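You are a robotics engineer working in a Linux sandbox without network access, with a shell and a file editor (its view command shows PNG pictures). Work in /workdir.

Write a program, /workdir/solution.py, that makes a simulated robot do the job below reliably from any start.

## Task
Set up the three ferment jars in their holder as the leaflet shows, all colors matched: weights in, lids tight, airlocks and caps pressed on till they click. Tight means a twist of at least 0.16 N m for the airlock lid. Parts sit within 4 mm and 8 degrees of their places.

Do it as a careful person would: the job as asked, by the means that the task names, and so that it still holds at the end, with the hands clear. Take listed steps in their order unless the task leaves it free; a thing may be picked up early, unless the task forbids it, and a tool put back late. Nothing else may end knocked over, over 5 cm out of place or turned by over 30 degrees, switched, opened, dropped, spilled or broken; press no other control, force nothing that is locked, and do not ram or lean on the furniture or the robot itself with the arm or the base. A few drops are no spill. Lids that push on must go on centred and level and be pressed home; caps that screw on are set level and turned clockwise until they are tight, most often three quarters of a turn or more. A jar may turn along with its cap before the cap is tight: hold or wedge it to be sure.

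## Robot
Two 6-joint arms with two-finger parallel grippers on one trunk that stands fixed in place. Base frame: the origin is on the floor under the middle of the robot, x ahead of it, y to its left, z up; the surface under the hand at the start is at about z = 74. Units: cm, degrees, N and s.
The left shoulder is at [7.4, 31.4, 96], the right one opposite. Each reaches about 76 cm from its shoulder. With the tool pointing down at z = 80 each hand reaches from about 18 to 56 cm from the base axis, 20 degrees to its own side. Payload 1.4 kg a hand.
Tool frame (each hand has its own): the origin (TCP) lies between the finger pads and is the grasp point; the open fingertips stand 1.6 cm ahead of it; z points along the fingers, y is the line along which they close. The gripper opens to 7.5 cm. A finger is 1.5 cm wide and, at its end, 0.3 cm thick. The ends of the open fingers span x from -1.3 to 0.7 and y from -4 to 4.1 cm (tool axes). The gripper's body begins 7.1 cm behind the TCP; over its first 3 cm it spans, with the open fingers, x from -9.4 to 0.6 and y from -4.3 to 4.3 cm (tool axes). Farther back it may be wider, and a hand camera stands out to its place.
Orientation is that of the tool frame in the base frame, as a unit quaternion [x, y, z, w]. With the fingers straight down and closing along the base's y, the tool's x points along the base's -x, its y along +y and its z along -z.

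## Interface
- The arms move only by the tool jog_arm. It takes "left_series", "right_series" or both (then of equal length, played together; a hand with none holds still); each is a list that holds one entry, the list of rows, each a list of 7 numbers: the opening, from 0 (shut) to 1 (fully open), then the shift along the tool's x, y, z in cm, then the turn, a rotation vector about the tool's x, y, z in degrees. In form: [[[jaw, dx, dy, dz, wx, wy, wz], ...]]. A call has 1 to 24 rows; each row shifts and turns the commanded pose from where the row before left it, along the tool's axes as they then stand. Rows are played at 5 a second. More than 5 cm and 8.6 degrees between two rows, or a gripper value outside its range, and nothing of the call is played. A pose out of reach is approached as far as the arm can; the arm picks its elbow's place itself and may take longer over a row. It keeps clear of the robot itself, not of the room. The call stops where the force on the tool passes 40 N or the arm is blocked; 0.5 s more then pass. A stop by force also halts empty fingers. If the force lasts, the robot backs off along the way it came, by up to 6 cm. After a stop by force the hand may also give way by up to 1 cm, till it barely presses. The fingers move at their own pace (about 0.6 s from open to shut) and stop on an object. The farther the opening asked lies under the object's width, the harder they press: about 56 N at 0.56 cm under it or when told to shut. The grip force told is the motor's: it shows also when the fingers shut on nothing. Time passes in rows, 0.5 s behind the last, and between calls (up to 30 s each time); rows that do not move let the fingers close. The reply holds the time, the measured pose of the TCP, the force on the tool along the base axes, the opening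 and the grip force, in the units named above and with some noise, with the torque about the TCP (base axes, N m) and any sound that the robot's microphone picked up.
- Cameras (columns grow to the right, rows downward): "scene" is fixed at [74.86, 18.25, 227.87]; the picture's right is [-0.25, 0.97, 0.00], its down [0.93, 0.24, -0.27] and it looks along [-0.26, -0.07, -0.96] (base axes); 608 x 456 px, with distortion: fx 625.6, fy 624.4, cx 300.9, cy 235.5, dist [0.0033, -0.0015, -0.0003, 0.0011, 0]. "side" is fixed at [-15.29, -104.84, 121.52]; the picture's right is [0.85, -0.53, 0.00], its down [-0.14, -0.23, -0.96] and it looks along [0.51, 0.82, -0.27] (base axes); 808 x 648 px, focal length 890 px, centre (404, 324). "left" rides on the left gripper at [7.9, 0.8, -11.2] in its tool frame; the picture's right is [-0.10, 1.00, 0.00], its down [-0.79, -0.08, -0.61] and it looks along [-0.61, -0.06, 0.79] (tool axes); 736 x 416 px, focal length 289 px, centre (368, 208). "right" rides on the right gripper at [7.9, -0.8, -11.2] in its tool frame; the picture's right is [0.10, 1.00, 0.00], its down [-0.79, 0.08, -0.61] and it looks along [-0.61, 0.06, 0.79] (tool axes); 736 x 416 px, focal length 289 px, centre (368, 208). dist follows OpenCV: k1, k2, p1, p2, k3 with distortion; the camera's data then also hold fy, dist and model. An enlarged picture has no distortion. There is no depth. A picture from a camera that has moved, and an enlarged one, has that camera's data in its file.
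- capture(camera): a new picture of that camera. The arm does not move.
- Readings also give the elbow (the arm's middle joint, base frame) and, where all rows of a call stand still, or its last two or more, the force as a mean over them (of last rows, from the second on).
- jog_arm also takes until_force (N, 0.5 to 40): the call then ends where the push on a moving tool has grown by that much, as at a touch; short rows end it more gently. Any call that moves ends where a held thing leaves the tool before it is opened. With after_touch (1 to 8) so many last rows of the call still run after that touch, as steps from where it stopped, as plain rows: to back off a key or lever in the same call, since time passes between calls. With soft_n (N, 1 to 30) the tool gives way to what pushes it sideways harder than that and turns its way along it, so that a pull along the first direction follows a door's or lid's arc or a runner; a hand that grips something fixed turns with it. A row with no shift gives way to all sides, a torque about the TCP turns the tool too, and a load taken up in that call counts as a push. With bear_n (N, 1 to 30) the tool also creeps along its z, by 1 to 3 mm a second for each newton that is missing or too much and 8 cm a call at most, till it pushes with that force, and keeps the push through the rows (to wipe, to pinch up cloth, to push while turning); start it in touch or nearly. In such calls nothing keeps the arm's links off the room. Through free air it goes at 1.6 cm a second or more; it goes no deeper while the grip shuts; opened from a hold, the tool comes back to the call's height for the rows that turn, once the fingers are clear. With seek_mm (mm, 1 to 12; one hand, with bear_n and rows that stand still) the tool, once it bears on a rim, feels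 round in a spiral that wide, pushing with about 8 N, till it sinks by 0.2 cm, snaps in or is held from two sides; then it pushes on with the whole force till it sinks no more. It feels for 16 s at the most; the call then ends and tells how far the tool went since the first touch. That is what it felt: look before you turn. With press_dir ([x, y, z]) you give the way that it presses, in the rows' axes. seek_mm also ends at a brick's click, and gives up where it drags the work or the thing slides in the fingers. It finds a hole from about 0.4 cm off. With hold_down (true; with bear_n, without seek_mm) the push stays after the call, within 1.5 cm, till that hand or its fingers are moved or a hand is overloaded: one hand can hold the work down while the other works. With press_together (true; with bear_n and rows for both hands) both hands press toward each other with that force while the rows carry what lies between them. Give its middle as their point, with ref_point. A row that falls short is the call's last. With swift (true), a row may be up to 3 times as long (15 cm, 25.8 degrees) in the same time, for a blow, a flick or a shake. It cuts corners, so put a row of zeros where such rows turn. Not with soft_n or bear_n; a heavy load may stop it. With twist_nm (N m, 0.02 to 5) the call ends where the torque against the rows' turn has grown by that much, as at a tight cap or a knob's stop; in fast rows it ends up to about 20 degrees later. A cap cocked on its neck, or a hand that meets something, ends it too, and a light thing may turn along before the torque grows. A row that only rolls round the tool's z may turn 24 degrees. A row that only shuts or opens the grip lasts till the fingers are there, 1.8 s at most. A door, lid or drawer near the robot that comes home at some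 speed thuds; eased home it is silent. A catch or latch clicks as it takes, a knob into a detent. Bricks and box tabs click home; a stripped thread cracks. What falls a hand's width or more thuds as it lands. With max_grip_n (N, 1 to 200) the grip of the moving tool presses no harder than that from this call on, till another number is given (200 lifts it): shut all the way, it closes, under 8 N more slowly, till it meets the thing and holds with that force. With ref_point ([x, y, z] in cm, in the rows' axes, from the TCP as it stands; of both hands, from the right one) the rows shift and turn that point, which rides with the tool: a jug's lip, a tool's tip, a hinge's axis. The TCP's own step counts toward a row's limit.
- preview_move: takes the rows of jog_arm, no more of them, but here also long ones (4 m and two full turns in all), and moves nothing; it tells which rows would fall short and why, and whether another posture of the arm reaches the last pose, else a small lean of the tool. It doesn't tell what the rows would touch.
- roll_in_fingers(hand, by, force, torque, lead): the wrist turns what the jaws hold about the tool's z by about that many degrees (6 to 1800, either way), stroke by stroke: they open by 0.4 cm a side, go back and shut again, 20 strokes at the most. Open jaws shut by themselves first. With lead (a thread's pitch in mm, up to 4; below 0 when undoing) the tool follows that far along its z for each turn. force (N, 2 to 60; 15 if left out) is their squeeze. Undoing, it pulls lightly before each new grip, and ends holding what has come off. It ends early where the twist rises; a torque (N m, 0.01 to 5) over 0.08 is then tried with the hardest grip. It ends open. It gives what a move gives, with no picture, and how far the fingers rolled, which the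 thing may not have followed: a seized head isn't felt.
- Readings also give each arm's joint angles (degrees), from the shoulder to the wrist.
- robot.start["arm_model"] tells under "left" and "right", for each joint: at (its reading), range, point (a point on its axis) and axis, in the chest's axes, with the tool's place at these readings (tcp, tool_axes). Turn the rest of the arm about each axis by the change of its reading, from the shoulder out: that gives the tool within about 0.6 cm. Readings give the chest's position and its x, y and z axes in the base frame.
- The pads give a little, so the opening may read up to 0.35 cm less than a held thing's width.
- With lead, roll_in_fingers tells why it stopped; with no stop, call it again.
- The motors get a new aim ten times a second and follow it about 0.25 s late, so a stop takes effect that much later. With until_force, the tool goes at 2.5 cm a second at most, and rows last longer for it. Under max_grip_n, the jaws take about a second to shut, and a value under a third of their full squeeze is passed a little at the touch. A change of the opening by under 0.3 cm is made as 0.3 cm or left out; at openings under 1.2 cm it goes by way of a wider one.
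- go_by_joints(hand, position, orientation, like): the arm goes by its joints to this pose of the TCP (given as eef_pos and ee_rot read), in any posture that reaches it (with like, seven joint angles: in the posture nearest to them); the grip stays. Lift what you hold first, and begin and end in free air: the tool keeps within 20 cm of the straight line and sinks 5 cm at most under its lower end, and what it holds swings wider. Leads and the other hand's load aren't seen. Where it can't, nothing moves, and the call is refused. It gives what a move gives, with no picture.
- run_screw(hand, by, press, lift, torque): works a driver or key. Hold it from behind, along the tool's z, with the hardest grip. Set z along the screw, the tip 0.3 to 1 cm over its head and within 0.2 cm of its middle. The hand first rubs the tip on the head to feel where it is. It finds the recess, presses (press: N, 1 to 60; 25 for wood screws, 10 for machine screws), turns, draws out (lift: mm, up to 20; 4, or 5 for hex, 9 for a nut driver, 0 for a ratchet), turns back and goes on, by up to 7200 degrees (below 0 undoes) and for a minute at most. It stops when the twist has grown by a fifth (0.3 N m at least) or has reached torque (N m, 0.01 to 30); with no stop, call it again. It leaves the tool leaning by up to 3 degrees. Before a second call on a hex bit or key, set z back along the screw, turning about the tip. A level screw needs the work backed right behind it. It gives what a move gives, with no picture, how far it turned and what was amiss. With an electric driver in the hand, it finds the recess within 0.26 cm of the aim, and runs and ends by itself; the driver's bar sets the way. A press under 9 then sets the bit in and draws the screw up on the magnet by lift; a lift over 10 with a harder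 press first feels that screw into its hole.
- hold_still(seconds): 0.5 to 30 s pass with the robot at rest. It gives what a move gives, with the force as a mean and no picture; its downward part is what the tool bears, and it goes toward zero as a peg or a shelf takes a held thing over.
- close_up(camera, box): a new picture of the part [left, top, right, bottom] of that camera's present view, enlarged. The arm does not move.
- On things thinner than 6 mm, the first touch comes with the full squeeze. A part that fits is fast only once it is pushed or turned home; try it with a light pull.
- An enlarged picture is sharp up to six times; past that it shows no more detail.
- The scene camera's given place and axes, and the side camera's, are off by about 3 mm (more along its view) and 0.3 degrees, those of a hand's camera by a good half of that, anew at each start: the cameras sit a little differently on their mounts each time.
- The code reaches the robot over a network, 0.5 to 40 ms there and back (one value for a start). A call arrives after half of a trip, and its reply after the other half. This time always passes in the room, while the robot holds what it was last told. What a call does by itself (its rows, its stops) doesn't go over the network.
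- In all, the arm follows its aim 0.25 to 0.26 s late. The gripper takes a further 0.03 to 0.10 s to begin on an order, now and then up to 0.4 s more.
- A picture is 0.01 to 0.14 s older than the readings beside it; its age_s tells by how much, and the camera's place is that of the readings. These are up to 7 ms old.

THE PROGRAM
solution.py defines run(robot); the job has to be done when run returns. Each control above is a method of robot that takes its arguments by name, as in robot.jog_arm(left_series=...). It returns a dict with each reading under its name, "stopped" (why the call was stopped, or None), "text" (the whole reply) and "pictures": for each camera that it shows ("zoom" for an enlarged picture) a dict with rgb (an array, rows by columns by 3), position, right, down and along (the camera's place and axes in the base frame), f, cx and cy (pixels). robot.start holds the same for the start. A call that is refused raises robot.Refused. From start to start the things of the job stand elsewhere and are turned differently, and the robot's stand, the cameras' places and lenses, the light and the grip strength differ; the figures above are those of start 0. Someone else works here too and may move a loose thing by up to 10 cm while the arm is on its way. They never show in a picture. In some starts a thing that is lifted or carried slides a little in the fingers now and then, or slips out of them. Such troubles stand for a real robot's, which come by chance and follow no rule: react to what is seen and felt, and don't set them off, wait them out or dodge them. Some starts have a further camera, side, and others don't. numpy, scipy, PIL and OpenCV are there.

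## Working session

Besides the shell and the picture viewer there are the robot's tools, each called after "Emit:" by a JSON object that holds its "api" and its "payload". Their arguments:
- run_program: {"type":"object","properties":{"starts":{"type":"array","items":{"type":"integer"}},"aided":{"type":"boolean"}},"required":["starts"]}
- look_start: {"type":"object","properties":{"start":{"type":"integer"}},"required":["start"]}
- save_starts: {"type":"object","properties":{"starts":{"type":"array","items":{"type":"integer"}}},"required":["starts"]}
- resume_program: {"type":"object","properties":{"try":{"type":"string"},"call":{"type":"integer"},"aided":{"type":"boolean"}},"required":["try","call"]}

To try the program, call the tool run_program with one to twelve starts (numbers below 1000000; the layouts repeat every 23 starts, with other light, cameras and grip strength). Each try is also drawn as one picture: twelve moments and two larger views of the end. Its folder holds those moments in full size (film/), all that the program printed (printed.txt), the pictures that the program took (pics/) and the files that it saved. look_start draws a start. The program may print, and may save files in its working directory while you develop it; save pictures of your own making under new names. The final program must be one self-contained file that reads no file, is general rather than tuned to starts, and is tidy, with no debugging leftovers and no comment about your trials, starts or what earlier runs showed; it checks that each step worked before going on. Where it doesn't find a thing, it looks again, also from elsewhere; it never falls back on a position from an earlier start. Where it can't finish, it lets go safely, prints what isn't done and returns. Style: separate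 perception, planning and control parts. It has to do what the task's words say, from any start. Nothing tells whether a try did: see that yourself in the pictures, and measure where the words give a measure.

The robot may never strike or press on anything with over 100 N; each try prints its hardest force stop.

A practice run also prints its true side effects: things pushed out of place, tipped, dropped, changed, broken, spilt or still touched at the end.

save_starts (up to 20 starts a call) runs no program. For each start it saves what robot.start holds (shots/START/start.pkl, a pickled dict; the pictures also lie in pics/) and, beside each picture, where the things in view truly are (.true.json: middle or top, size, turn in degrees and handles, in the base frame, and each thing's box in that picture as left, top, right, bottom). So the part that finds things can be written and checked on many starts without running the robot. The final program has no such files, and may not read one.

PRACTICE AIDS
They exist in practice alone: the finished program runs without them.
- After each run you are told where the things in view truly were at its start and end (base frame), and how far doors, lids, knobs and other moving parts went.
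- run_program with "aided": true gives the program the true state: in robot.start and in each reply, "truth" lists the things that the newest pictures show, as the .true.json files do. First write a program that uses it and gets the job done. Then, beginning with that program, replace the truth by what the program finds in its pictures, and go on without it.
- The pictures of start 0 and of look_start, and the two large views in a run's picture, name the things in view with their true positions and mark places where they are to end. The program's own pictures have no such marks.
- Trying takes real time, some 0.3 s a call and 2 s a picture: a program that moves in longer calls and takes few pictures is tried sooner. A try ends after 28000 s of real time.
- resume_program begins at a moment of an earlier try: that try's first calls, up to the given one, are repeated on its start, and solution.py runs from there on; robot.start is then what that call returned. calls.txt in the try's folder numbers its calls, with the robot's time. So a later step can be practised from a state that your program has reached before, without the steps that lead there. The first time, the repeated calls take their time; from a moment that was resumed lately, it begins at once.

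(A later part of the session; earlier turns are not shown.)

```bash
cd /workdir && cat src/e_model.py
```

```text
# ======================================================================================
# Perception: what is known of the table and of where the hands and cameras truly are
# ======================================================================================

COLOURS = ('green', 'purple', 'orange')
SHAPES = {
    'holder': holder_shape(), 'jar tray': tray_shape(10, 13),
    'parts tray': tray_shape(11, 13, STANDS), 'leaflet': leaflet_shape(),
    'jar': jar_shape(), 'weight': weight_shape(), 'lid': lid_shape(), 'airlock': airlock_shape(), 'cap': cap_shape(),
}


class Spec(NamedTuple):
    """How a kind of part goes onto the thing below it. Heights are of its foot above that thing's foot."""
    below: str
    seat: float
    entry: float
    squeeze: float
    weight: float

    @property
    def travel(self):
        return self.entry - self.seat


SPECS = {
    'jar': Spec('holder', POCKET_FLOOR, HOLDER_SIZE[2], 40, 2.0),
    'weight': Spec('jar', 7.0, 10.8, 25, 0.4),
    'lid': Spec('jar', 9.3, 10.8, 25, 0.15),
    'airlock': Spec('lid', 1.2, 2.6, 35, 0.1),
    'cap': Spec('airlock', 5.9, 7.0, 25, 0.05),
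}


class Thing:
    """A thing on the table. Its pose is kept relative to its base: a hand, another thing or nothing."""

    def __init__(self, kind, colour=None, T=None):
        self.kind, self.colour = kind, colour
        self.base, self.local, self.fitted = None, T, False

    @property
    def shape(self):
        return SHAPES[self.kind]

    def __str__(self):
        return f'{self.colour} {self.kind}' if self.colour else self.kind

    @property
    def T(self):
        return self.local if self.base is None or self.local is None else self.base.T @ self.local

    @T.setter
    def T(self, T):
        self.local = T if self.base is None else inv(self.base.T) @ T

    def attach(self, base):
        T, self.base = self.T, base
        self.T = T


class Calibration:
    """A Kalman filter over the errors of the cameras' poses and the places of the large flat things.

    An arm's errors are offsets of its six joints, of its base and of its tool.
    """

    ARM = np.r_[[1.3 * DEG] * 6, [0.8] * 3, [0.4 * DEG] * 3, [0.2] * 3, [0.4 * DEG] * 3]
    SCENE = np.r_[0.4, 0.4, 0.8, [0.35 * DEG] * 3]
    PLANAR = [0, 1, 5]

    def __init__(self, landmarks):
        deviations = {'left': self.ARM, 'right': self.ARM, 'scene': self.SCENE}
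        deviations.update({thing: np.array([1.0, 1.0, 3 * DEG]) for thing in landmarks})
        ends = np.cumsum([len(d) for d in deviations.values()])
        self.index = {key: np.arange(end - len(d), end) for (key, d), end in zip(deviations.items(), ends)}
        self.covariance = np.diag(np.concatenate(list(deviations.values())) ** 2)
        self.errors = {key: np.zeros(len(deviations[key])) for key in ('left', 'right', 'scene')}

    def loosen(self, thing, shift, turn):
        """Allows for the thing having moved by about that much (cm, degrees)."""
        i = self.index[thing]
        self.covariance[i, i] += np.array([shift, shift, turn * DEG]) ** 2

    def _model(self, shot, thing):
        lever = transport(thing.T[:3, 3] - shot.T[:3, 3])
        H = np.zeros((6, len(self.covariance)))
        H[:, self.index[shot.camera.name]] = -lever @ shot.sensitivity()
        if thing in self.index:
            H[self.PLANAR, self.index[thing]] = 1
        play = spread(0.08, 0.2) if shot.hand else spread(0.03, 0.02)
        return H, lever @ np.linalg.inv(play) @ lever.T

    def expectation(self, shot, thing):
        """The covariance of the pose at which this shot will show the thing."""
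        H, noise = self._model(shot, thing)
        return H @ self.covariance @ H.T + noise

    def update(self, shot, thing, fit):
        H, noise = self._model(shot, thing)
        prior = H @ self.covariance @ H.T + noise
        gain = self.covariance @ H.T @ np.linalg.inv(prior)
        step = gain @ difference(fit.T, thing.T)
        self.covariance -= gain @ (prior - np.linalg.inv(np.linalg.inv(prior) + fit.information)) @ gain.T
        for key, i in self.index.items():
            if key in self.errors:
                self.errors[key] += step[i]
            else:
                key.T = stepped(key.T, np.eye(6)[:, self.PLANAR] @ step[i])


class SceneCamera:
    """The fixed camera, described like an arm that never moves."""

    name, q, width, mount = 'scene', None, None, np.eye(4)

    def __init__(self, picture, calibration):
        self.given, self.errors = View(picture).camera, calibration.errors['scene']

    def pose_at(self, _):
        return stepped(self.given, self.errors)

    def sensitivity(self, _):
        return np.eye(6)


class Shot:
    """A picture and the posture it was taken in, so that its camera's pose follows the calibration."""

    def __init__(self, camera, picture):
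        self.camera, self.q, self._view = camera, camera.q, View(picture)
        self.hand = None if camera.width is None else gripper_shape(camera.width)

    @property
    def T(self):
        return self.camera.pose_at(self.q)

    def sensitivity(self):
        return self.camera.sensitivity(self.q)

    def view(self, things=()):
        """The picture, with the hand and these things as what may hide others."""
        self._view.camera = self.T @ self.camera.mount
        self._view.blockers = [(thing.shape, thing.T) for thing in things] + [(self.hand, self.T)] * bool(self.hand)
        return self._view


def ground_height(points, boards):
    """The height of the table, or of the tray or holder, under each point."""
    height = np.full(points.shape[:-1], TABLE)
    for board in boards:
        x, y, top = BOARD_SIZES[board.kind]
        inside = (np.abs(apply(inv(board.T), points)[..., :2]) < (x / 2, y / 2)).all(-1)
        height = np.where(inside, TABLE + top, height)
    return height


def resting_pose(shape, T, boards):
    """The pose near T in which the thing's middle lies lowest: level, or tipped over the edge of a board."""
    middle = apply(T, shape.middle)
    points = apply(T, shape.skin) - middle
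    points = points[points[:, 2] < points[:, 2].min() + 1.3]
    ground = ground_height(points + middle, boards)
    if np.ptp(ground) == 0:
        return shifted(T, UP * (ground[0] - points[:, 2].min() - middle[2]))
    points = points[::len(points) // 250 + 1]
    tips = np.array([np.zeros(3)] + [level(a * DEG) * tip * DEG for tip in range(3, 25, 3) for a in range(0, 360, 30)])
    moved = points @ Rotation.from_rotvec(tips).as_matrix().transpose(0, 2, 1)
    heights = (ground_height(moved + middle, boards) - moved[..., 2]).max(1)
    best = (heights + 0.1 * np.linalg.norm(tips, axis=1)).argmin()
    return shifted(turned(T, tips[best], middle), UP * (heights[best] - middle[2]))


def candidate_poses(thing, spot, floor):
    """The ways in which a thing may lie with its coloured part at that spot."""
    if thing.kind == 'airlock':
        turns = [rot(UP * yaw * DEG) @ rot((0, 90 * DEG, 0)) for yaw in range(0, 360, 15)]
        return [pose(np.r_[spot[:2], floor + thing.shape.radius] - 2.5 * R[:, 2], R) for R in turns]
    yaws = range(0, 90, 15) if thing.kind == 'jar' else [0]
    return [pose((*spot[:2], floor), rot(UP * yaw * DEG)) for yaw in yaws]


def pose_doubt(thing, T, shift, height, tilt, spin):
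    """The information matrix for a thing at about T. A round thing's turn about its axis is left alone."""
    if thing.kind != 'airlock' or T[2, 2] > 0.7:
        turn = spread(1, (tilt, tilt, spin if thing.kind == 'jar' else 0.5), T[:3, :3])[3:, 3:]
    else:
        aside = unit(np.cross(UP, T[:3, 2]))
        turn = spread(1, (tilt, spin, 0.5), np.column_stack([aside, np.cross(T[:3, 2], aside), T[:3, 2]]))[3:, 3:]
    information = spread((shift, shift, height), 1)
    information[3:, 3:] = turn
    lever = transport(T[:3, :3] @ thing.shape.middle)
    return lever.T @ information @ lever


def find_part(sights, thing, world):
    """Looks for a thing among what the known things leave unexplained. Gives its pose and a score up to 1."""
    known = world.known([thing])
    boards = [other for other in known if other.kind in BOARD_SIZES]
    for sight in sights:
        sight.account_for(known)
    z = TABLE + {'jar': 5.0, 'airlock': 2.4}.get(thing.kind, 1.6)
    matches = []
    for spot in colour_spots(sights, own_paint(thing), z, 5, world.holder):
        matches += match_paints(sights, thing, candidate_poses(thing, spot, ground_height(spot, boards)), spot, 2.0)
    solid = [other for other in known if other not in boards]
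    points = np.vstack([thing.shape.extent[::4], thing.shape.middle])
    room = clearance(np.array([T for _, T in matches] + [np.eye(4)]), points, solid, False)
    matches = [(score + 0.3 * min(0, spare + 0.6), T, False) for (score, T), spare in zip(matches, room)]
    for tray in boards if thing.kind == 'airlock' else ():
        for x, y in STANDS if tray.kind == 'parts tray' else ():
            T = tray.T @ pose((x, y, STAND_SEAT))
            matches += [(*match, True) for match in match_paints(sights, thing, [T], T[:3, 3] + 3 * UP, 0.3)]
    matches.sort(key=lambda match: -match[0])
    guesses = []
    for score, T, in_stand in matches[:10]:
        if score < max(-0.2, matches[0][0] - 0.12):
            break
        nudges = [] if in_stand else [np.zeros(3)] + [0.6 * level(a * DEG) for a in range(0, 360, 90)]
        for rest in [shifted(resting_pose(thing.shape, shifted(T, nudge), boards), -nudge) for nudge in nudges] or [T]:
            gaps = [np.abs(difference(rest, other)) / np.r_[1.5, 1.5, 0.5, [8 * DEG] * 2, 20 * DEG] for _, other in guesses]
            if all(gap.max() > 1 for gap in gaps) and sum(gap[:2].max() < 3 for gap in gaps) < 4:
                guesses.append((score, rest))
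    best = (0.0, None)
    for score, T in guesses:
        views = clearest_views([sight.shot.view(known) for sight in sights], thing.shape, T)
        fit = search_pose(views, thing.shape, T, pose_doubt(thing, T, 0.35, 0.15, 3, 7), 0.3, 1, 400)
        best = max(best, ((score + fit.merit) / 2, fit.T), key=lambda pair: pair[0])
    return best[::-1]


def clearest_views(views, shape, T, count=4):
    """The views that show the most of a shape, in the most detail."""
    points = apply(T, shape.extent[::3])
    worth = [view.shows(points).mean() ** 2 * view.scale(T[:3, 3]) for view in views]
    return [views[i] for i in np.argsort(worth)[::-1][:count] if worth[i] >= 0.3 * max(worth)]


class World:
    """The things of the job, each with its pose once it has been found."""

    KINDS = ('jar', 'weight', 'lid', 'airlock', 'cap')

    def __init__(self):
        self.holder, self.leaflet = Thing('holder'), Thing('leaflet')
        self.trays = [Thing('parts tray'), Thing('jar tray')]
        self.boards = [self.holder, *self.trays]
        self.parts = {kind: [Thing(kind, None if kind == 'weight' else colour) for colour in COLOURS]
                      for kind in self.KINDS}
        self.things = [*self.boards, self.leaflet, *itertools.chain(*self.parts.values())]

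    def known(self, but=()):
        return [thing for thing in self.things if thing.local is not None and thing not in but]

    def place_of(self, part):
        """The part's place in the row of three."""
        return self.parts[part.kind].index(part)

    def below(self, part):
        kind = SPECS[part.kind].below
        return self.holder if kind == 'holder' else self.parts[kind][self.place_of(part)]

    def seat(self, part, below=None):
        """The pose in which a part is to end, given that of the thing below it."""
        x, y = ((self.place_of(part) - 1) * POCKET_PITCH, POCKET_OFFSET) if part.kind == 'jar' else (0, 0)
        return (self.below(part).T if below is None else below) @ pose((x, y, SPECS[part.kind].seat))

    def fixed_to(self, thing):
        return [thing] + [other for other in self.known() if other.base is thing]

    def missing(self):
        return [thing for thing in self.things if thing.local is None]


class Eyes:
    """Takes pictures and keeps the world and the calibration up to date with them."""

    def __init__(self, robot, world, calibration):
        self.robot, self.world, self.calibration = robot, world, calibration
        self.scene = SceneCamera(robot.start['pictures']['scene'], calibration)
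        self.lenses, self.gains = robot.start['pictures'], {}

    def shoot(self, camera, points=None, most=3.0):
        """A picture; enlarged, by most at the most, to what it takes to show these points."""
        if points is None:
            picture = self.robot.capture(camera=camera.name)['pictures'][camera.name]
        else:
            view = View(self.lenses[camera.name], camera.pose_at(camera.q) @ camera.mount)
            size = np.array(view.size, float)
            pixels = np.clip(view.project(points), 0, size)
            span = size * np.clip((np.ptp(pixels, axis=0) / size).max(), 1 / most, 1)
            low = np.clip((pixels.min(0) + pixels.max(0) - span) / 2, 0, size - span)
            corners = [int(value) for value in np.r_[low, low + span]]
            picture = self.robot.close_up(camera=camera.name, box=corners)['pictures']['zoom']
        if camera is not self.scene:
            camera.locate(View(picture).camera @ inv(camera.mount))
        return Shot(camera, picture)

    def overview(self):
        """Enlarged pictures of the whole table from the fixed camera."""
        return [self.shoot(self.scene, box((22, y, TABLE), (76, y + 44, TABLE + 2)), 4) for y in (-52, -14, 24)]

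    def sights(self, shots):
        for name in {shot.camera.name for shot in shots} - set(self.gains):
            self.gains[name] = colour_balance([shot.view() for shot in shots if shot.camera.name == name])
        return [Sight(shot, self.gains[shot.camera.name]) for shot in shots]

    def calibrate(self, shots):
        """Refines the cameras' poses and the boards' places, beginning with the most telling pictures."""
        world, pairs, merits = self.world, [], {}
        for shot, board in itertools.product(shots, (board for board in world.boards if board.local is not None)):
            shape, others = Group(world.fixed_to(board)), world.known(world.fixed_to(board))
            length = seen_edges(shot.view(others), shape, board.T, 1.0)[3].sum()
            pairs += [(length + 1000 * (shot.hand is None), shot, board, shape, others)] * int(length > 35)
        for _, shot, board, shape, others in sorted(pairs, key=lambda pair: -pair[0]):
            doubt = self.calibration.expectation(shot, board)
            wide = np.sqrt(np.diag(doubt)[:2].max()) > 0.5
            fit = search_pose([shot.view(others)], shape, board.T, np.linalg.inv(doubt), 0.5, *((3, 2000) if wide else (1, 300)))
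            merits[board] = max(merits.get(board, 0), fit.merit)
            if fit.merit > 0.35 and fit.surprise < 30:
                self.calibration.update(shot, board, fit)
        return merits

    def find_boards(self, sights):
        """Finds those of the holder and the trays that are missing, with the camera that shows them best."""
        world = self.world
        trays_lost = any(tray.local is None for tray in world.trays)
        cameras = [[s for s in sights if s.shot.camera.name == name] for name in ('scene', 'left', 'right')]
        for board in (board for board in world.boards if board.local is None):
            x, y, top = BOARD_SIZES[board.kind]
            pattern, yaws = (HOLDER_PATTERN, 360) if board is world.holder else (board_pattern(x / 2, y / 2), 180)
            taken = [other.T for other in world.boards if other.local is not None]
            best = (None, 0.25)
            for own in filter(None, cameras):
                found = find_flat(own, pattern, TABLE + top, np.arange(0, yaws, 6) * DEG, taken)
                best = max(best, found, key=lambda pair: pair[1])
                if best[1] > 0.4:
                    break
            board.T = best[0]
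            self.calibration.loosen(board, 1.0, 2.0)
        if trays_lost and all(tray.local is not None for tray in world.trays):
            self.tell_trays_apart(sights)

    def tell_trays_apart(self, sights):
        """The trays differ in their width and in the stands that one of them has."""
        places, merits, poses = [tray.T for tray in self.world.trays], {}, {}
        for (i, tray), (j, place) in itertools.product(enumerate(self.world.trays), enumerate(places)):
            views = clearest_views([sight.shot.view() for sight in sights], tray.shape, place, 3)
            merits[i, j] = -1
            for T in (place @ pose(rotation=rot(UP * k * np.pi / 2)) for k in range(4)):
                merit = sum(search_pose([view], tray.shape, T, spread((1, 1, 0.4), (1, 1, 2)), 0.6, 1, 500).score for view in views)
                if merit > merits[i, j]:
                    merits[i, j], poses[i, j] = merit, T
        swap = int(merits[0, 1] + merits[1, 0] > merits[0, 0] + merits[1, 1])
        for i, tray in enumerate(self.world.trays):
            tray.T = poses[i, i ^ swap]

    def find_leaflet(self, sights):
        leaflet = self.world.leaflet
        near = [sight for sight in sights if sight.shot.hand]
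        T, score = find_flat(near, LEAFLET_PATTERN, TABLE + 0.3, np.arange(-45, 46, 3) * DEG)
        if score > 0.3:
            views = clearest_views([sight.shot.view() for sight in near], leaflet.shape, T)
            leaflet.T = search_pose(views, leaflet.shape, T, spread((0.5, 1.5, 0.05), (0.1, 0.1, 1.5)), 1.0, 2, 600).T

    def find_parts(self, sights, parts):
        for part in sorted(parts, key=lambda part: -part.shape.radius):
            T, score = find_part(sights, part, self.world)
            part.score = score
            if score > 0.2:
                part.base, part.T = None, T

    def make_out(self, shots):
        """Finds whatever is still missing in these pictures."""
        world, sights = self.world, self.sights(shots)
        self.find_boards(sights)
        self.calibrate(shots)
        for sight in sights:
            sight.account_for(())
        if world.leaflet.local is None:
            self.find_leaflet(sights)
        self.find_parts(sights, [thing for thing in world.missing() if thing.kind in world.KINDS])

    def watch(self, arm):
        """Looks round with a hand: refines the calibration, and looks anew for what has left its place."""
        world, shot = self.world, self.shoot(arm)
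        for board in world.boards:
            self.calibration.loosen(board, 0.08, 0.3)
        self.calibrate([shot])
        sight, = self.sights([shot])
        loose = [thing for thing in world.known() if thing.kind in SPECS and thing.base is None]
        shares = {part: colour_share(sight, part, world.known([part])) for part in loose}
        for part, share in shares.items():
            if share is not None and share < 0.2:
                part.T = None
        self.find_parts([sight], [part for part in loose if part.local is None])
        return shot

    def measure(self, shots, thing, information):
        """Fits a thing, with whatever is fixed to it, near where it is thought to be."""
        group = self.world.fixed_to(thing)
        views = [shot.view(self.world.known(group)) for shot in shots]
        shape, spacing = (Group(group), 0.3) if thing.kind in BOARD_SIZES else (thing.shape, 0.15)
        return search_pose(views, shape, thing.T, information, spacing, 2, 800)

    def inspect(self, arm, part, shift=0.4, tilt=4):
        """Measures a part that the hand is about to take or has just let go."""
        shot = self.shoot(arm, apply(part.T, 1.15 * part.shape.corners - (0, 0, 0.3)), 3)
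        return self.measure([shot], part, pose_doubt(part, part.T, shift, 0.25, tilt, 8))

    def measure_held(self, shot, arm, part, slide):
        """Measures how a part sits between the fingers, where it may have slid by about that much."""
        T = arm.T
        information = spread((slide, 0.15, slide), (1.5, 15 * slide, 2.0), T[:3, :3])
        if part.kind != 'jar':
            information[3:, 3:] += np.outer(part.T[:3, 2], part.T[:3, 2]) / (0.5 * DEG) ** 2
        lever = transport(apply(T, PINCH) - part.T[:3, 3])
        return self.measure([shot], part, lever.T @ information @ lever)
```

```bash
cd /workdir && cat src/f_plan.py src/f_tasks.py
```

```text
# ======================================================================================
# Planning: kinematics, clearance and routes
# ======================================================================================

class Chain:
    """The kinematics of one arm as its readings have it. Joint angles may come in batches."""

    def __init__(self, model, chest):
        real = [i for i, (low, high) in enumerate(model['range']) if high > low]
        self.real = real
        self.limits = np.radians(model['range'])[real]
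        self.points = np.array(model['point'])[real] + chest
        self.axes = unit(np.array(model['axis'])[real])
        u, _, vt = np.linalg.svd(np.array(model['tool_axes']).T)
        self.tool = pose(np.array(model['tcp']) + chest, u @ vt)
        self.tool, self.points, axes = self.frames(-np.radians(model['at'])[real])
        self.axes, self.tool[:3, :3] = np.round(axes), np.round(self.tool[:3, :3])
        self.wrist = np.array([self.points[5, 0], self.points[0, 1], self.points[5, 2]])
        self.points[4:] = self.wrist

    def frames(self, q):
        """The tool's pose, and a point and the axis of each joint."""
        q = np.asarray(q, float)
        T = np.broadcast_to(np.eye(4), q.shape[:-1] + (4, 4))
        points, axes = [], []
        for i, (point, axis) in enumerate(zip(self.points, self.axes)):
            points.append(T[..., :3, :3] @ point + T[..., :3, 3])
            axes.append(T[..., :3, :3] @ axis)
            K, angle = np.cross(np.eye(3), axis), q[..., i, None, None]
            turn = np.zeros_like(T) + np.eye(4)
            turn[..., :3, :3] += np.sin(angle) * K + (1 - np.cos(angle)) * K @ K
            turn[..., :3, 3] = point - turn[..., :3, :3] @ point
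            T = T @ turn
        return T @ self.tool, np.stack(points, -2), np.stack(axes, -2)

    def forward(self, q):
        return self.frames(q)[0]

    def jacobian(self, q, point=None):
        T, points, axes = self.frames(q)
        return np.c_[np.cross(axes, (T[:3, 3] if point is None else point) - points), axes].T

    def inverse(self, T):
        """The joint angles with the elbow up; not-a-number where the arm is too short."""
        base, shoulder, elbow, forearm = self.points[:4]
        wrist = T[..., :3, :3] @ apply(inv(self.tool), self.wrist) + T[..., :3, 3] - base
        bearing = np.arctan2(wrist[..., 1], wrist[..., 0])
        z = T[..., :3, 2]
        ahead = z[..., 0] * np.cos(bearing) + z[..., 1] * np.sin(bearing)
        aside = z[..., 1] * np.cos(bearing) - z[..., 0] * np.sin(bearing)
        pitch = np.arctan2(ahead, z[..., 2]) % (2 * np.pi)

        def flat(v):
            return v[2] + 1j * v[0]

        goal = (wrist[..., 2] + 1j * np.hypot(wrist[..., 0], wrist[..., 1]) - flat(shoulder - base)
                - flat(self.wrist - forearm) * np.exp(1j * pitch))
        upper, lower = flat(elbow - shoulder), flat(forearm - elbow)
        cosine = (np.abs(goal) ** 2 - abs(upper) ** 2 - abs(lower) ** 2) / (2 * abs(upper * lower))
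        with np.errstate(invalid='ignore'):
            bend = np.arccos(cosine) - np.angle(lower / upper)
            lean = np.angle(goal / (upper + lower * np.exp(1j * bend)))
        q = np.stack([bearing * self.axes[0, 2], lean, bend, pitch - lean - bend,
                      np.arccos(np.clip(aside * self.tool[1, 2], -1, 1)), 0 * bearing], -1)
        rest = np.swapaxes(self.forward(q)[..., :3, :3], -1, -2) @ T[..., :3, :3]
        q[..., 5] = np.arctan2(rest[..., 1, 0], rest[..., 0, 0]) * (self.axes[5] @ self.tool[:3, 2])
        return q

    def strain(self, q):
        """How awkward a posture is: 0 at ease, growing near the joints' ends and the arm's full stretch."""
        low = np.maximum(self.limits[:, 0], np.radians([-180, -180, 22, -180, 25, -180]))
        high = np.minimum(self.limits[:, 1], np.radians([180, 180, 165, 180, 155, 180]))
        room = np.minimum(q - low, high - q) / DEG
        comfort = np.array([20, 20, 45, 12, 35, 25])
        with np.errstate(invalid='ignore'):
            cost = (np.maximum(0, 1 - room / comfort) ** 2 * [1, 1, 3, 1, 1, 1]).sum(-1)
            return np.where((room > 1.5).all(-1), cost, np.inf)


def hand_rotation(yaw, tilt, lean=0.0):
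    """Fingers down with the camera behind them; tilt swings them ahead, lean to their left (radians)."""
    return rot(UP * yaw) @ rot((lean, 0, 0)) @ rot((0, -tilt, 0)) @ np.diag([-1.0, 1, -1])


class HandPoints:
    """Points all over the hand in its tool frame, to measure its clearance."""

    def __init__(self):
        hulls = gripper_shape(0).hulls
        finger = np.vstack([surface_points(hulls[2], 0.7), hulls[2].points, surface_points(hulls[3], 1.5)])
        self.fingers = np.vstack([finger, finger * (1, -1, 1)])
        self.sides = np.repeat([[0, 0.5, 0], [0, -0.5, 0]], len(finger), axis=0)
        camera = Convex(box((6.7, -2.1, -13.2), (9.7, 2.1, -10.2)))
        stick = Convex(box((-1.5, -1.2, -12.2), (6.7, 1.2, -11.2)))
        self.body = np.vstack([surface_points(hulls[4], 2.0), surface_points(hulls[5], 3.0),
                               surface_points(camera, 1.3), surface_points(stick, 2.0)])

    def at(self, width):
        return np.vstack([self.fingers + self.sides * width, self.body])


HAND_POINTS = HandPoints()
PLATFORM = Shape()
PLATFORM.solid(box((-15, -45, 60), (15.5, 45, 89)))


def clearance(poses, points, things, table=True):
    """For each pose, the least distance (up to 2) from the points, carried at that pose, to the things."""
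    world = poses[:, :3, :3] @ points.T + poses[:, :3, 3:]
    low, high = world.min(2), world.max(2)
    least = np.minimum(2.0, low[:, 2] - TABLE if table else np.full(len(poses), 2.0))
    for shape, T in [(PLATFORM, np.eye(4))] + [(thing.shape, thing.T) for thing in things]:
        corners = apply(T, shape.corners)
        first, last = corners.min(0) - 2, corners.max(0) + 2
        near = np.flatnonzero(((low < last) & (high > first)).all(1))
        if len(near):
            rows, columns = np.nonzero(((world[near] > first[:, None]) & (world[near] < last[:, None])).all(1))
            local = apply(inv(T), world[near[rows], :, columns])
            np.minimum.at(least, near[rows], np.min([hull.distance(local) for hull in shape.hulls], axis=0))
    return least


def straight(A, B, step=1.0, turn=5 * DEG):
    """Poses from A (left out) to B along a straight line."""
    d = difference(B, A)
    count = int(max(np.linalg.norm(d[:3]) / step, np.linalg.norm(d[3:]) / turn) - 1e-6) + 1
    return np.array([stepped(A, d * k / count) for k in range(1, count + 1)])


def plan_route(arm, goal, points, things):
    """Joint angles that lead up, across and down to the goal, as low as is clear of the things."""
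    start, end = arm.T, arm.joints_for(goal)
    if not np.isfinite(arm.chain.strain(end)):
        return None
    count = int(max(np.abs(end - arm.q).max() / (5 * DEG), np.linalg.norm(goal[:3, 3] - start[:3, 3]) / 1.5)) + 2
    across = arm.pose_at(np.linspace(arm.q, end, count))
    allowed = clearance(np.array([start, goal]), points, things)
    best = (-np.inf, None)
    for height in np.r_[0, np.arange(min(start[2, 3], goal[2, 3]) + 1.5, 108, 1.5)]:
        raised = across.copy()
        raised[:, 2, 3] = np.maximum(raised[:, 2, 3], height)
        path = np.concatenate([straight(start, raised[0], 1.5), raised[1:], straight(raised[-1], goal, 1.5)])
        for _ in range(16):
            short = ~np.isfinite(arm.chain.strain(arm.joints_for(path)))
            path[short, :3, 3] -= 0.7 * unit((path[short, :3, 3] - arm.chain.points[0]) * (1, 1, 0))
        if short[1:].any():
            continue
        away = np.linalg.norm(path[:, None, :3, 3] - [start[:3, 3], goal[:3, 3]], axis=2)
        needed = np.minimum(1.6, (allowed - 0.25 + 0.15 * np.maximum(away - 4, 0)).min(1))
        spare = (clearance(path, points, things) - needed).min()
        best = max(best, (spare, arm.joints_for(path[int(short[0]):])), key=lambda pair: pair[0])
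        if spare >= 0:
            break
    return best[1] if best[0] > -0.8 else None


def polar_pose(arm, outward, reach, height, tilt):
    """A hand pose by its bearing from the shoulder (degrees towards the arm's own side), reach, height and tilt."""
    shoulder = arm.chain.points[0] * (1, 1, 0)
    bearing = np.sign(shoulder[1]) * outward * DEG
    return pose(shoulder + reach * level(bearing) + height * UP, hand_rotation(bearing, tilt * DEG))


# ======================================================================================
# Planning: which hand takes a part, how, and whether it sets it down on the way
# ======================================================================================

PINCH = np.array([0.1, 0.0, 1.0])       # the point between the pads that comes onto a part's axis
LOOK_BACK = 4.5                         # how far from a part the hand stops to look
REGRASP_COST = 1.5


def first(option):
    return option[0]


def moved(poses, shift):
    poses = poses.copy()
    poses[..., :3, 3] += shift
    return poses


def way_out(poses):
    """The direction in which the hand leaves a grasp: up, and back along its fingers."""
    y, z = poses[..., :3, 1], poses[..., :3, 2]
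    return unit(UP - y * y[..., 2:] - z)


def spins(kind):
    """The turns about its axis that leave a part as it was."""
    return np.array([pose(rotation=rot(UP * a * DEG)) for a in range(0, 360, 90 if kind == 'jar' else 10)])


class Grip:
    """One way to hold a part: offsets are the hand's poses in the part's frame, all round its axis."""

    def __init__(self, kind, height, width, tilt, turn=0, cost=0.0, final=True):
        R = hand_rotation(turn * DEG, tilt * DEG)
        self.offsets = spins(kind) @ pose(height * UP - R @ PINCH, R)
        self.height, self.width, self.tilt, self.final = height, width, tilt, final
        self.cost = cost + 0.4 * (min(abs(tilt - 10), 70) / 45) ** 2


GRIPS = {
    'jar': [Grip('jar', 9.8, 5.1, tilt, turn) for tilt in range(0, 50, 7) for turn in range(0, 90, 15)],
    'weight': [Grip('weight', 2.45, 1.3, tilt) for tilt in range(0, 56, 5)],
    'lid': [Grip('lid', 1.05, 5.76, tilt) for tilt in range(0, 56, 5)],
    'cap': [Grip('cap', 1.0, 3.9, tilt) for tilt in range(0, 61, 5)],
    'airlock': [Grip('airlock', height, width, tilt, 0, cost, height > 2)
                for height, width, cost in ((5.6, 3.2, 0), (4.4, 3.2, 0.1), (3.1, 3.2, 0.3), (0.6, 1.0, 0.8))
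                for tilt in np.r_[0:82:7.5, 90:150:15, -135:-44:15]],
}


def reach_cost(arm, poses, rise):
    """How awkward it is for the arm to be at each pose and to rise from there."""
    cost = np.full(len(poses), np.inf)
    hanging = poses[:, 2, 2] < -0.1
    cost[hanging] = np.maximum(arm.strain(poses[hanging]), arm.strain(moved(poses[hanging], rise * UP)))
    return cost


def room_at(poses, opening, things):
    """The hand's clearance on its way into each pose. It may come nearer to what bears the part."""
    way = np.concatenate([moved(poses, back * way_out(poses)) for back in (0, 1.5, 4)])
    points = HAND_POINTS.at(opening)
    bearing = [thing for thing in things if thing.kind in BOARD_SIZES
               or np.linalg.norm(thing.T[:2, 3] - apply(poses[0], PINCH)[:2]) < 1]
    room = np.minimum(clearance(way, points, bearing) + 0.5,
                      clearance(way, points, [thing for thing in things if thing not in bearing], False))
    return room.reshape(3, -1).min(0)


def best_pose(arm, poses, opening, things, rise):
    """The cost of the easiest of these hand poses, and that pose."""
    cost = reach_cost(arm, poses, rise)
    order = np.argsort(cost)[:(cost < 5).sum()]
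    best = (np.inf, None)
    for some in np.split(order, [3, 9]):
        if len(some) and cost[some[0]] < best[0] - 0.05:
            room = room_at(poses[some], opening, things)
            total = cost[some] + np.where(room > -0.4, 3 * np.maximum(0, 0.8 - room) ** 2, np.inf)
            best = min(best, (total.min(), poses[some[total.argmin()]]), key=first)
    return best


def best_grasp(arm, grip, T, things):
    return best_pose(arm, T @ grip.offsets, grip.width + 1.2, things, 2.5)


def best_release(arm, kind, offsets, width, seat, things):
    """The same for letting go at a seat, with the height from which a weight drops the last bit."""
    best = (np.inf, None, 0)
    for drop in (0.1, 0.45, 0.8, 1.2) if kind == 'weight' else (0,):
        if drop < best[0]:
            cost, T = best_pose(arm, shifted(seat, drop * UP) @ offsets, width + 0.8, things, SPECS[kind].travel + 1.5 - drop)
            best = min(best, (cost + drop, T, drop), key=first)
    return best


def widest_opening(T, width, things):
    openings = np.minimum(width + np.array([2.4, 2.0, 1.6, 1.2, 0.9]), 7.45)
    return max(openings, key=lambda opening: min(room_at(T[None], opening, things)[0], (opening - width) / 2))


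class Costs:
    """What each arm and grip costs with a part at T: bounds from reach alone, the rest only when asked for."""

    def __init__(self, arms, grips, T, exact):
        poses = T @ np.concatenate([grip.offsets for grip in grips])
        self.bounds = {(arm, grip): grip.cost / 2 + cost.min() for arm in arms
                       for grip, cost in zip(grips, np.split(reach_cost(arm, poses, 2.5), len(grips)))}
        self.of = functools.cache(lambda key: key[1].cost / 2 + exact(*key))


def cheapest(keys, count, *costs):
    """The keys with the lowest sum of these costs, each with that sum."""
    found = []
    for bound, key in sorted(((sum(c.bounds.get(key, np.inf) for c in costs), key) for key in keys), key=first):
        if bound >= (found[-1][0] - 0.05 if len(found) == count else np.inf):
            break
        found = sorted(found + [(sum(c.of(key) for c in costs), key)], key=first)[:count]
    return [(cost, key) for cost, key in found if np.isfinite(cost)]


def free_spots(part, things):
    """Poses in which a part may rest on the bare table between two grasps, each with its cost."""
    grid = table_grid((24, -35), (49, 50), TABLE, 5.0).reshape(-1, 3)
    ring = np.vstack([outline(0.3, radius, count=16) for radius in (1, 3.2, 5.5)])
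    room = clearance(np.array([pose(spot) for spot in grid]), ring, things, False)
    if part.kind == 'airlock':
        turns = [rot(UP * yaw * DEG) @ rot((0, 90 * DEG, 0)) for yaw in range(0, 360, 30)]
        rests = [pose(part.shape.radius * UP - R @ part.shape.middle, R) for R in turns]
    else:
        rests = [pose(rotation=rot(UP * yaw * DEG)) for yaw in range(0, 90, 30 if part.kind == 'jar' else 90)]
    poses = np.array([shifted(T, spot) for spot in grid[room > 0.5] for T in rests])
    return poses, np.repeat(0.2 * (2 - room[room > 0.5]), len(rests))


class Move(NamedTuple):
    """An arm takes a part with a grip, to its seat or else to a spot on the table."""
    cost: float
    arm: object = None
    grip: Grip = None
    spot: np.ndarray = None


def leg_costs(arms, costs, spots):
    """The likeliest arms and grips for one leg, and what each costs when that leg ends at each spot."""
    keys, totals = [], [np.full(len(spots), np.inf)]
    for arm, steep in itertools.product(arms, range(-1, 2)):
        own = [key for key in costs.bounds if key[0] is arm and np.clip(key[1].tilt // 60, -1, 1) == steep]
        for cost, (arm, grip) in cheapest(own, 3, costs):
            poses = spots[:, None] @ grip.offsets
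            room = (poses[:12, :, 2, :3] @ HAND_POINTS.at(grip.width + 1.2).T).min(-1) + poses[:12, :, 2, 3] - TABLE
            room = np.resize(room, poses.shape[:2])
            there = np.where(room > 0.1, 3 * np.maximum(0, 0.3 - room) ** 2, np.inf)
            there[room > 0.1] += reach_cost(arm, poses[room > 0.1], 0)
            keys.append((arm, grip))
            totals.insert(-1, cost + grip.cost / 2 + there.min(1))
    return keys, np.array(totals)


def plan_move(arms, part, seat, things, rough=False):
    """The next move for a part: straight to its seat, or by way of the table for a better grasp."""
    grips = GRIPS[part.kind]
    picks = Costs(arms, grips, part.T, lambda arm, grip: best_grasp(arm, grip, part.T, things)[0])
    places = Costs(arms, [grip for grip in grips if grip.final], seat,
                   lambda arm, grip: best_release(arm, part.kind, grip.offsets, grip.width, seat, things)[0])
    best = min([Move(cost, *key) for cost, key in cheapest(picks.bounds, 1, picks, places)], default=Move(np.inf))
    if best.cost < REGRASP_COST:
        return best
    detour = REGRASP_COST + sum(min(cheapest(c.bounds, 1, c), default=[np.inf])[0] for c in (picks, places))
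    if rough or best.cost <= detour:
        return best._replace(cost=min(best.cost, detour))
    spots, crowding = free_spots(part, things)
    extra = REGRASP_COST + crowding + 0.01 * np.linalg.norm(spots[:, :2, 3] - (part.T[:2, 3] + seat[:2, 3]) / 2, axis=1)
    (takers, there), (bringers, onward) = leg_costs(arms, picks, spots), leg_costs(arms, places, spots)
    totals = there.min(0) + onward.min(0) + extra
    for i in np.argsort(totals)[:60]:
        if totals[i] >= best.cost - 0.05:
            break
        legs = (takers[there[:, i].argmin()], bringers[onward[:, i].argmin()])
        cost = picks.of(legs[0]) + places.of(legs[1]) + extra[i]
        cost += sum(grip.cost / 2 + best_grasp(arm, grip, spots[i], things)[0] for arm, grip in legs)
        best = min(best, Move(cost, *legs[0], spots[i]), key=first)
    return best


def plan_next(arms, world, parts):
    """Of these parts, the one to fit next: that which the others would hinder the most if they went first."""
    def urgency(part):
        now = plan_move(arms, part, world.seat(part), world.known([part]), True).cost
        others = [Thing(other.kind, T=world.seat(other)) for other in parts if other is not part]
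        later = plan_move(arms, part, world.seat(part), world.known(parts) + others, True).cost
        distance = min(np.linalg.norm((world.seat(part)[:3, 3] - arm.chain.points[0])[:2]) for arm in arms)
        return min(later, 20) - min(now, 25) + 0.02 * distance

    return parts[0] if len(parts) == 1 else max(parts, key=urgency)


def plan_stroke(arm, T, centre, opening, things):
    """How far (radians) the hand at T can turn about a lid's axis: back against the clock, and on with it."""
    limits = []
    for sense in (1, -1):
        poses = np.array([turned(T, sense * angle * DEG * UP, centre) for angle in range(0, 200, 5)])
        q = arm.joints_for(poses)
        free = (arm.chain.strain(q) < max(2.2, arm.chain.strain(q[0]) + 0.3)) & (np.abs(np.diff(q, axis=0, prepend=q[:1])).max(1) < 0.5)
        free &= clearance(poses, HAND_POINTS.at(opening), things) > 0.15
        limits.append(max(0, np.argmin(np.r_[free, False]) - 1) * 5 * DEG)
    return limits
```

```bash
cd /workdir && cat src/g_control.py src/h_skills.py src/i_job.py
```

```text
# ======================================================================================
# Control: one arm, with soft joints that stick
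# ======================================================================================

class Trouble(Exception):
    """A step did not go as meant."""


class Arm:
    """Drives an arm through the angles that its joints aim at, and tells where its hand truly is."""

    STIFFNESS = np.array([7500, 7000, 7000, 1300, 1300, 1300.0])        # N cm per radian
    FRICTION = np.radians([0.18, 0.62, 0.22, 0.38, 0.42, 0.33])         # how far a joint trails its aim
    SCATTER = np.radians([0.09, 0.12, 0.1, 0.13, 0.13, 0.13])           # how well it makes a small step
    OPEN = 7.5

    def __init__(self, robot, name, calibration):
        self.robot, self.name, self.errors = robot, name, calibration.errors[name]
        self.chain = Chain(robot.start['arm_model'][name], np.array(robot.start['chest position']))
        self.read(robot.start)
        self.aim = self.q.copy()
        self.lead = np.array([-self.FRICTION, self.FRICTION])
        self.opening = self.width
        self.load = 0.0
        self.held = None
        self.mount = inv(self.chain.forward(self.q)) @ View(robot.start['pictures'][name]).camera

    def read(self, reply):
        def get(key):
            return np.array(reply[f'{self.name}_{key}'], float)

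        self.q = np.radians(get('joint angles'))[self.chain.real]
        self.locate(pose(get('eef_pos'), Rotation.from_quat(get('ee_rot')).as_matrix()))
        self.width = float(get('width'))
        self.force = get('mean force' if f'{self.name}_mean force' in reply else 'ft_force')
        self.torque = get('ft_torque')
        self.reply = reply

    def locate(self, reading):
        """Refines the joint angles by a reading of the tool's pose."""
        weight = 1 / np.r_[[0.012] * 3, [0.05 * DEG] * 3]
        J = self.chain.jacobian(self.q) * weight[:, None]
        gap = difference(reading, self.chain.forward(self.q)) * weight
        self.q = self.q + np.linalg.solve(J.T @ J + np.eye(6) / (0.04 * DEG) ** 2, J.T @ gap)

    # ---- where the hand truly is

    def _corrections(self):
        e = self.errors
        return shifted(turned(np.eye(4), e[9:12], self.chain.points[0]), e[6:9]), pose(e[12:15], rot(e[15:]))

    def pose_at(self, q):
        base, tool = self._corrections()
        return base @ self.chain.forward(q + self.errors[:6]) @ tool

    def joints_for(self, T):
        base, tool = self._corrections()
        return self.chain.inverse(inv(base) @ T @ inv(tool)) - self.errors[:6]

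    @property
    def T(self):
        return self.pose_at(self.q)

    def sensitivity(self, q):
        """How the hand's true pose changes with each of the arm's errors."""
        T = self.pose_at(q)
        return np.c_[self.chain.jacobian(q), transport(T[:3, 3] - self.chain.points[0]),
                     np.kron(np.eye(2), T[:3, :3])]

    def strain(self, T):
        return self.chain.strain(self.joints_for(T))

    # ---- motion

    def give(self, force, point=None, torque=(0, 0, 0), q=None):
        """How far the joints must aim beyond their angles for the hand to exert this force and torque."""
        J = self.chain.jacobian(self.q if q is None else q, point)
        return J.T @ np.r_[force, np.multiply(torque, 100)] / self.STIFFNESS

    def play(self, aims, **options):
        """Sends these aims, one row each, and more where they lie far apart. Returns why it stopped, if so."""
        rows, before = [], self.chain.forward(self.aim)
        for aim in aims:
            d = difference(self.chain.forward(aim), before)
            count = int(max(np.linalg.norm(d[:3]) / 4.4, np.linalg.norm(d[3:]) / (7.8 * DEG))) + 1
            for after in self.chain.forward(np.linspace(self.aim, aim, count + 1)[1:]):
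                step = inv(before) @ after
                rows.append([float(np.clip(self.opening / self.OPEN, 0, 1)), *step[:3, 3].tolist(),
                             *(rotvec(step) / DEG).tolist()])
                before = after
            self.aim = np.array(aim)
        for first in range(0, len(rows), 24):
            self.read(self.robot.jog_arm(**{f'{self.name}_series': [rows[first:first + 24]]}, **options))
            if self.reply['stopped']:
                self.aim = self.q - self.give(self.force, torque=self.torque)
                return self.reply['stopped']
        return None

    def follow(self, path, load=None, free=True, **options):
        """Takes the joints through these angles, each led by as much as friction and load hold it back.

        load is the weight that the hand is to bear by the end; below zero, it presses down.
        """
        loads = np.linspace(self.load, self.load if load is None else load, len(path) + 1)[1:]
        aims, before, sense = [], self.q, np.zeros(6, int)
        lead = self.aim - self.q - self.give(UP * self.load)
        lead = np.clip(lead, *self.lead)
        for q, self.load in zip(path, loads):
            moves = np.abs(q - before) > 0.04 * DEG
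            sense = np.where(moves, np.sign(q - before), sense).astype(int)
            lead = np.where(moves, self.lead[(sense > 0).astype(int), range(6)], lead)
            before = np.where(moves, q, before)
            aims.append(q + lead + self.give(UP * self.load, q=q))
        stopped = self.play(aims, **options)
        if stopped:
            raise Trouble(f'the {self.name} arm was stopped ({stopped})')
        if free:
            miss = np.clip(path[-1] - self.q, -self.FRICTION, self.FRICTION) * (sense != 0)
            self.lead += np.where([sense < 0, sense > 0], 0.6, 0.15) * miss
            middle = self.lead.mean(0)
            half = np.clip(self.lead[1] - middle, 0.6 * self.FRICTION, 1.7 * self.FRICTION)
            self.lead = np.array([middle - half, middle + half])

    def travel(self, path, step=3.5):
        """Follows a long path of joint angles at an even pace, with a gentle start and end."""
        path = np.vstack([self.q, path])
        poses = self.chain.forward(path)
        steps = np.array([difference(b, a) for a, b in zip(poses, poses[1:])])
        length = np.maximum(np.linalg.norm(steps[:, :3], axis=1) / step, np.linalg.norm(steps[:, 3:], axis=1) / (7 * DEG))
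        along = np.r_[0, np.cumsum(length + 1e-6)]
        pace = np.r_[0.4, 0.8, np.ones(max(0, int(along[-1] - 1.3))), 0.7, 0.3]
        at = np.cumsum(pace) / pace.sum() * along[-1]
        self.follow(np.array([np.interp(at, along, joint) for joint in path.T]).T)

    def line(self, goal, step=1.2, **options):
        """Moves the hand straight to a pose."""
        path = self.joints_for(straight(self.T, goal, step, 6 * DEG))
        if not np.isfinite(path).all():
            raise Trouble(f'the {self.name} arm cannot reach there')
        self.follow(path, **options)

    def settle(self, goal, point=None, across=0.05, height=0.2, turn=0.7, tries=6):
        """Nudges the fewest joints till a point that rides with the hand is within these bounds of its goal."""
        local = np.zeros(3) if point is None else apply(inv(self.T), point)
        weight = 1 / np.r_[across, across, height, [turn * DEG] * 3]
        for _ in range(tries):
            T = self.T
            gap = np.r_[apply(goal, local) - apply(T, local), difference(goal, T)[3:]] * weight
            if np.abs(gap).max() < 1:
                return True
            J = self.chain.jacobian(self.q, apply(T, local)) * weight[:, None]
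            options = []
            for used in map(np.array, itertools.product((0, 1), repeat=6)):
                A = J * used
                step = np.linalg.solve(A.T @ A + np.eye(6) / (3 * DEG) ** 2, A.T @ gap)
                cost = ((gap - A @ step) ** 2).sum() + 0.5 * ((A * self.SCATTER) ** 2).sum()
                options.append((cost if used.any() else np.inf, step))
            self.follow([self.q + min(options, key=lambda option: option[0])[1]])
        return False

    def set_opening(self, opening, force=None):
        """Moves the fingers while the arm stands still."""
        self.opening = opening
        self.play([self.aim] * 2, **({} if force is None else {'max_grip_n': force}))


# ======================================================================================
# Control: the skills of a hand
# ======================================================================================

SEARCH = ((0, 0), (0.17, 0), (-0.17, 0), (0, 0.17), (0, -0.17), (0.35, 0), (-0.35, 0))      # away, to the left


def hand_for(arm, seat):
    """The hand's pose that brings the held part to a seat with the least turn."""
    part = arm.held
    R = rot(turn_between(part.T[:3, 2], seat[:3, 2])) @ part.T[:3, :3]
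    if part.kind == 'jar':
        R = rot(seat[:3, 2] * wrap(heading(seat[:3, 0]) - heading(R[:, 0]), np.pi / 2)) @ R
    return pose(seat[:3, 3], R) @ inv(part.local)


class Skills:
    """Takes, carries and fits parts, and raises Trouble where a step's check fails."""

    def __init__(self, arms, world, eyes):
        self.arms, self.world, self.eyes = arms, world, eyes

    def go(self, arm, goal):
        """Takes a hand, with what it holds, to a pose by a clear route."""
        points = HAND_POINTS.at(max(arm.width, arm.opening))
        if arm.held:
            points = np.vstack([points, apply(arm.held.local, arm.held.shape.skin[::5])])
        route = plan_route(arm, goal, points, self.world.known([arm.held]))
        if route is None:
            raise Trouble(f'the {arm.name} arm has no clear route')
        arm.travel(route)

    def park(self, arm):
        goal = polar_pose(arm, 48, 27, 99, 0)
        if np.linalg.norm(goal[:3, 3] - arm.T[:3, 3]) > 4:
            self.go(arm, goal)

    def make_room_for(self, arm):
        for other in self.arms:
            if other is not arm:
                self.park(other)

    def check_hold(self, arm):
        if arm.width < arm.grip.width - 0.7:
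            raise Trouble(f'the {arm.held} has left the hand')

    # ---- taking and letting go

    def pick(self, arm, part, grip):
        things = self.world.known([part])
        goal = best_grasp(arm, grip, part.T, things)[1]
        arm.opening = widest_opening(goal, grip.width, things)
        self.go(arm, shifted(goal, LOOK_BACK * way_out(goal)))
        thought = apply(part.T, part.shape.middle)
        self.eyes.watch(arm)
        if part.local is None or np.linalg.norm(apply(part.T, part.shape.middle) - thought) > 1.5:
            raise Trouble(f'the {part} has moved')
        fit = self.eyes.inspect(arm, part)
        if fit.score < 0.2:
            part.T = None
            raise Trouble(f'the {part} is not where it was')
        part.T = fit.T
        things = self.world.known([part])
        poses = part.T @ grip.offsets
        near = [np.linalg.norm(difference(T, goal)[3:]) < 25 * DEG for T in poses]
        goal = best_pose(arm, poses[near], grip.width + 1.2, things, 2.5)[1]
        if goal is None:
            raise Trouble(f'the {part} needs another grasp')
        arm.opening = widest_opening(goal, grip.width, things)
        for back in (2.2, 0):
            stop = shifted(goal, back * way_out(goal))
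            arm.line(stop, 0.9)
            arm.settle(stop, apply(stop, PINCH), 0.12, 0.15 + 0.1 * back, 1.0, 2)
        arm.set_opening(0, SPECS[part.kind].squeeze)
        if abs(arm.width - grip.width) > 0.55:
            raise Trouble(f'the fingers closed to {arm.width:.1f} cm on the {part}')
        part.base, part.T = None, arm.T @ inv(goal) @ part.T
        part.attach(arm)
        arm.held, arm.grip = part, grip
        arm.follow([arm.q], SPECS[part.kind].weight, False)
        arm.line(shifted(arm.T, 2.3 * UP), 0.8)
        self.check_hold(arm)

    def release(self, arm):
        """Opens the fingers where they are and draws the hand back."""
        part = arm.held
        arm.follow([arm.q] * 2, 0.0, False)
        if part:
            part.attach(None)
            arm.held = None
        arm.set_opening(min(arm.width + 1.1, arm.OPEN))
        for back in (LOOK_BACK, 3.0, 1.5):
            stop = shifted(arm.T, back * way_out(arm.T))
            if np.isfinite(arm.strain(stop)):
                return arm.line(stop, 1.0)

    def lower(self, arm, goal):
        """Lowers the held part till it rests. Gives how far above the goal that is."""
        arm.line(shifted(goal, -0.5 * UP), 0.45, free=False)
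        arm.follow([arm.q], -1.5, False)
        return arm.T[2, 3] - goal[2, 3]

    def remeasure(self, arm, shot, slide):
        fit = self.eyes.measure_held(shot, arm, arm.held, slide)
        if fit.score < 0.3:
            fit = max(fit, self.eyes.measure_held(shot, arm, arm.held, 0.8), key=lambda fit: fit.merit)
        arm.held.T = fit.T

    def set_down(self, arm, spot):
        part = arm.held
        offsets = spins(part.kind) @ inv(part.local)
        goal = best_pose(arm, spot @ offsets, arm.grip.width + 1.2, self.world.known([part]), 2.5)[1]
        if goal is None:
            raise Trouble(f'the {part} cannot be set down there')
        self.go(arm, shifted(goal, 1.5 * UP))
        self.check_hold(arm)
        self.remeasure(arm, self.eyes.watch(arm), 0.3)
        self.lower(arm, hand_for(arm, spot))
        self.release(arm)

    # ---- fitting

    def line_up(self, arm, slide):
        """Measures the held part and the thing below it in one picture. Gives the part's seat."""
        part, below = arm.held, self.world.below(arm.held)
        self.check_hold(arm)
        if part.kind == 'jar':
            shot, doubt = self.eyes.watch(arm), spread(0.2, 0.4)
        else:
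            mouth = outline(SPECS[part.kind].entry - 1.5, below.shape.radius + 0.4, count=8)
            shot = self.eyes.shoot(arm, np.vstack([apply(part.T, part.shape.extent), apply(below.T, mouth)]), 4)
            doubt = pose_doubt(below, below.T, 0.15, 0.12, 1.5 if part.kind == 'cap' else 0.6, 1)
        self.remeasure(arm, shot, slide)
        return self.world.seat(part, self.eyes.measure([shot], below, doubt).T)

    def insert(self, arm):
        """Brings the held part over its seat and lowers it in, trying nearby if it comes to rest on the rim."""
        part, spec = arm.held, SPECS[arm.held.kind]
        offsets = spins(part.kind) @ inv(part.local)
        _, goal, drop = best_release(arm, part.kind, offsets, arm.grip.width, self.world.seat(part), self.world.known([part]))
        if goal is None:
            raise Trouble(f'the {part} cannot be fitted as it is held')
        self.go(arm, shifted(goal, (spec.travel + 1.5 - drop) * UP))
        if part.kind != 'jar':
            self.eyes.watch(arm)
        seat = self.line_up(arm, 0.3)
        away = unit((seat[:3, 3] - arm.T[:3, 3] + apply(arm.T, PINCH) - apply(arm.T, arm.mount[:3, 3])) * (1, 1, 0))
        for ahead, aside in SEARCH:
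            arm.line(shifted(hand_for(arm, seat), (spec.travel + 0.5) * UP), 0.6, load=spec.weight)
            seat = self.line_up(arm, 0.12)
            goal = shifted(hand_for(arm, seat), ahead * away + aside * np.cross(UP, away))
            arm.settle(shifted(goal, (spec.travel + 0.45) * UP), part.T[:3, 3], 0.05, 0.22, 0.8, 5)
            height = self.lower(arm, shifted(goal, drop * UP)) + drop
            if height < spec.travel - 0.35:
                return seat
        raise Trouble(f'the {part} does not go in')


# ======================================================================================
# The job
# ======================================================================================

SURVEY = {'left': ((18, 37, 100, 20), (-8, 32, 97, 3), (-30, 38, 100, 20)),
          'right': ((2, 37, 100, 20), (-12, 32, 97, 3), (-30, 38, 100, 20))}


class Job:
    def __init__(self, robot):
        self.world = World()
        calibration = Calibration(self.world.boards)
        self.eyes = Eyes(robot, self.world, calibration)
        self.arms = [Arm(robot, name, calibration) for name in ('left', 'right')]
        self.skills = Skills(self.arms, self.world, self.eyes)

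    def survey(self):
        shots = []
        for arm in self.arms:
            arm.opening = 0.5
            arm.travel([arm.joints_for(polar_pose(arm, 48, 27, 99, 0))])
        shots += self.eyes.overview()
        for arm in self.arms:
            for place in SURVEY[arm.name]:
                arm.travel([arm.joints_for(polar_pose(arm, *place))])
                shots.append(self.eyes.shoot(arm))
            arm.travel([arm.joints_for(polar_pose(arm, 48, 27, 99, 0))])
        self.eyes.make_out(shots)
```

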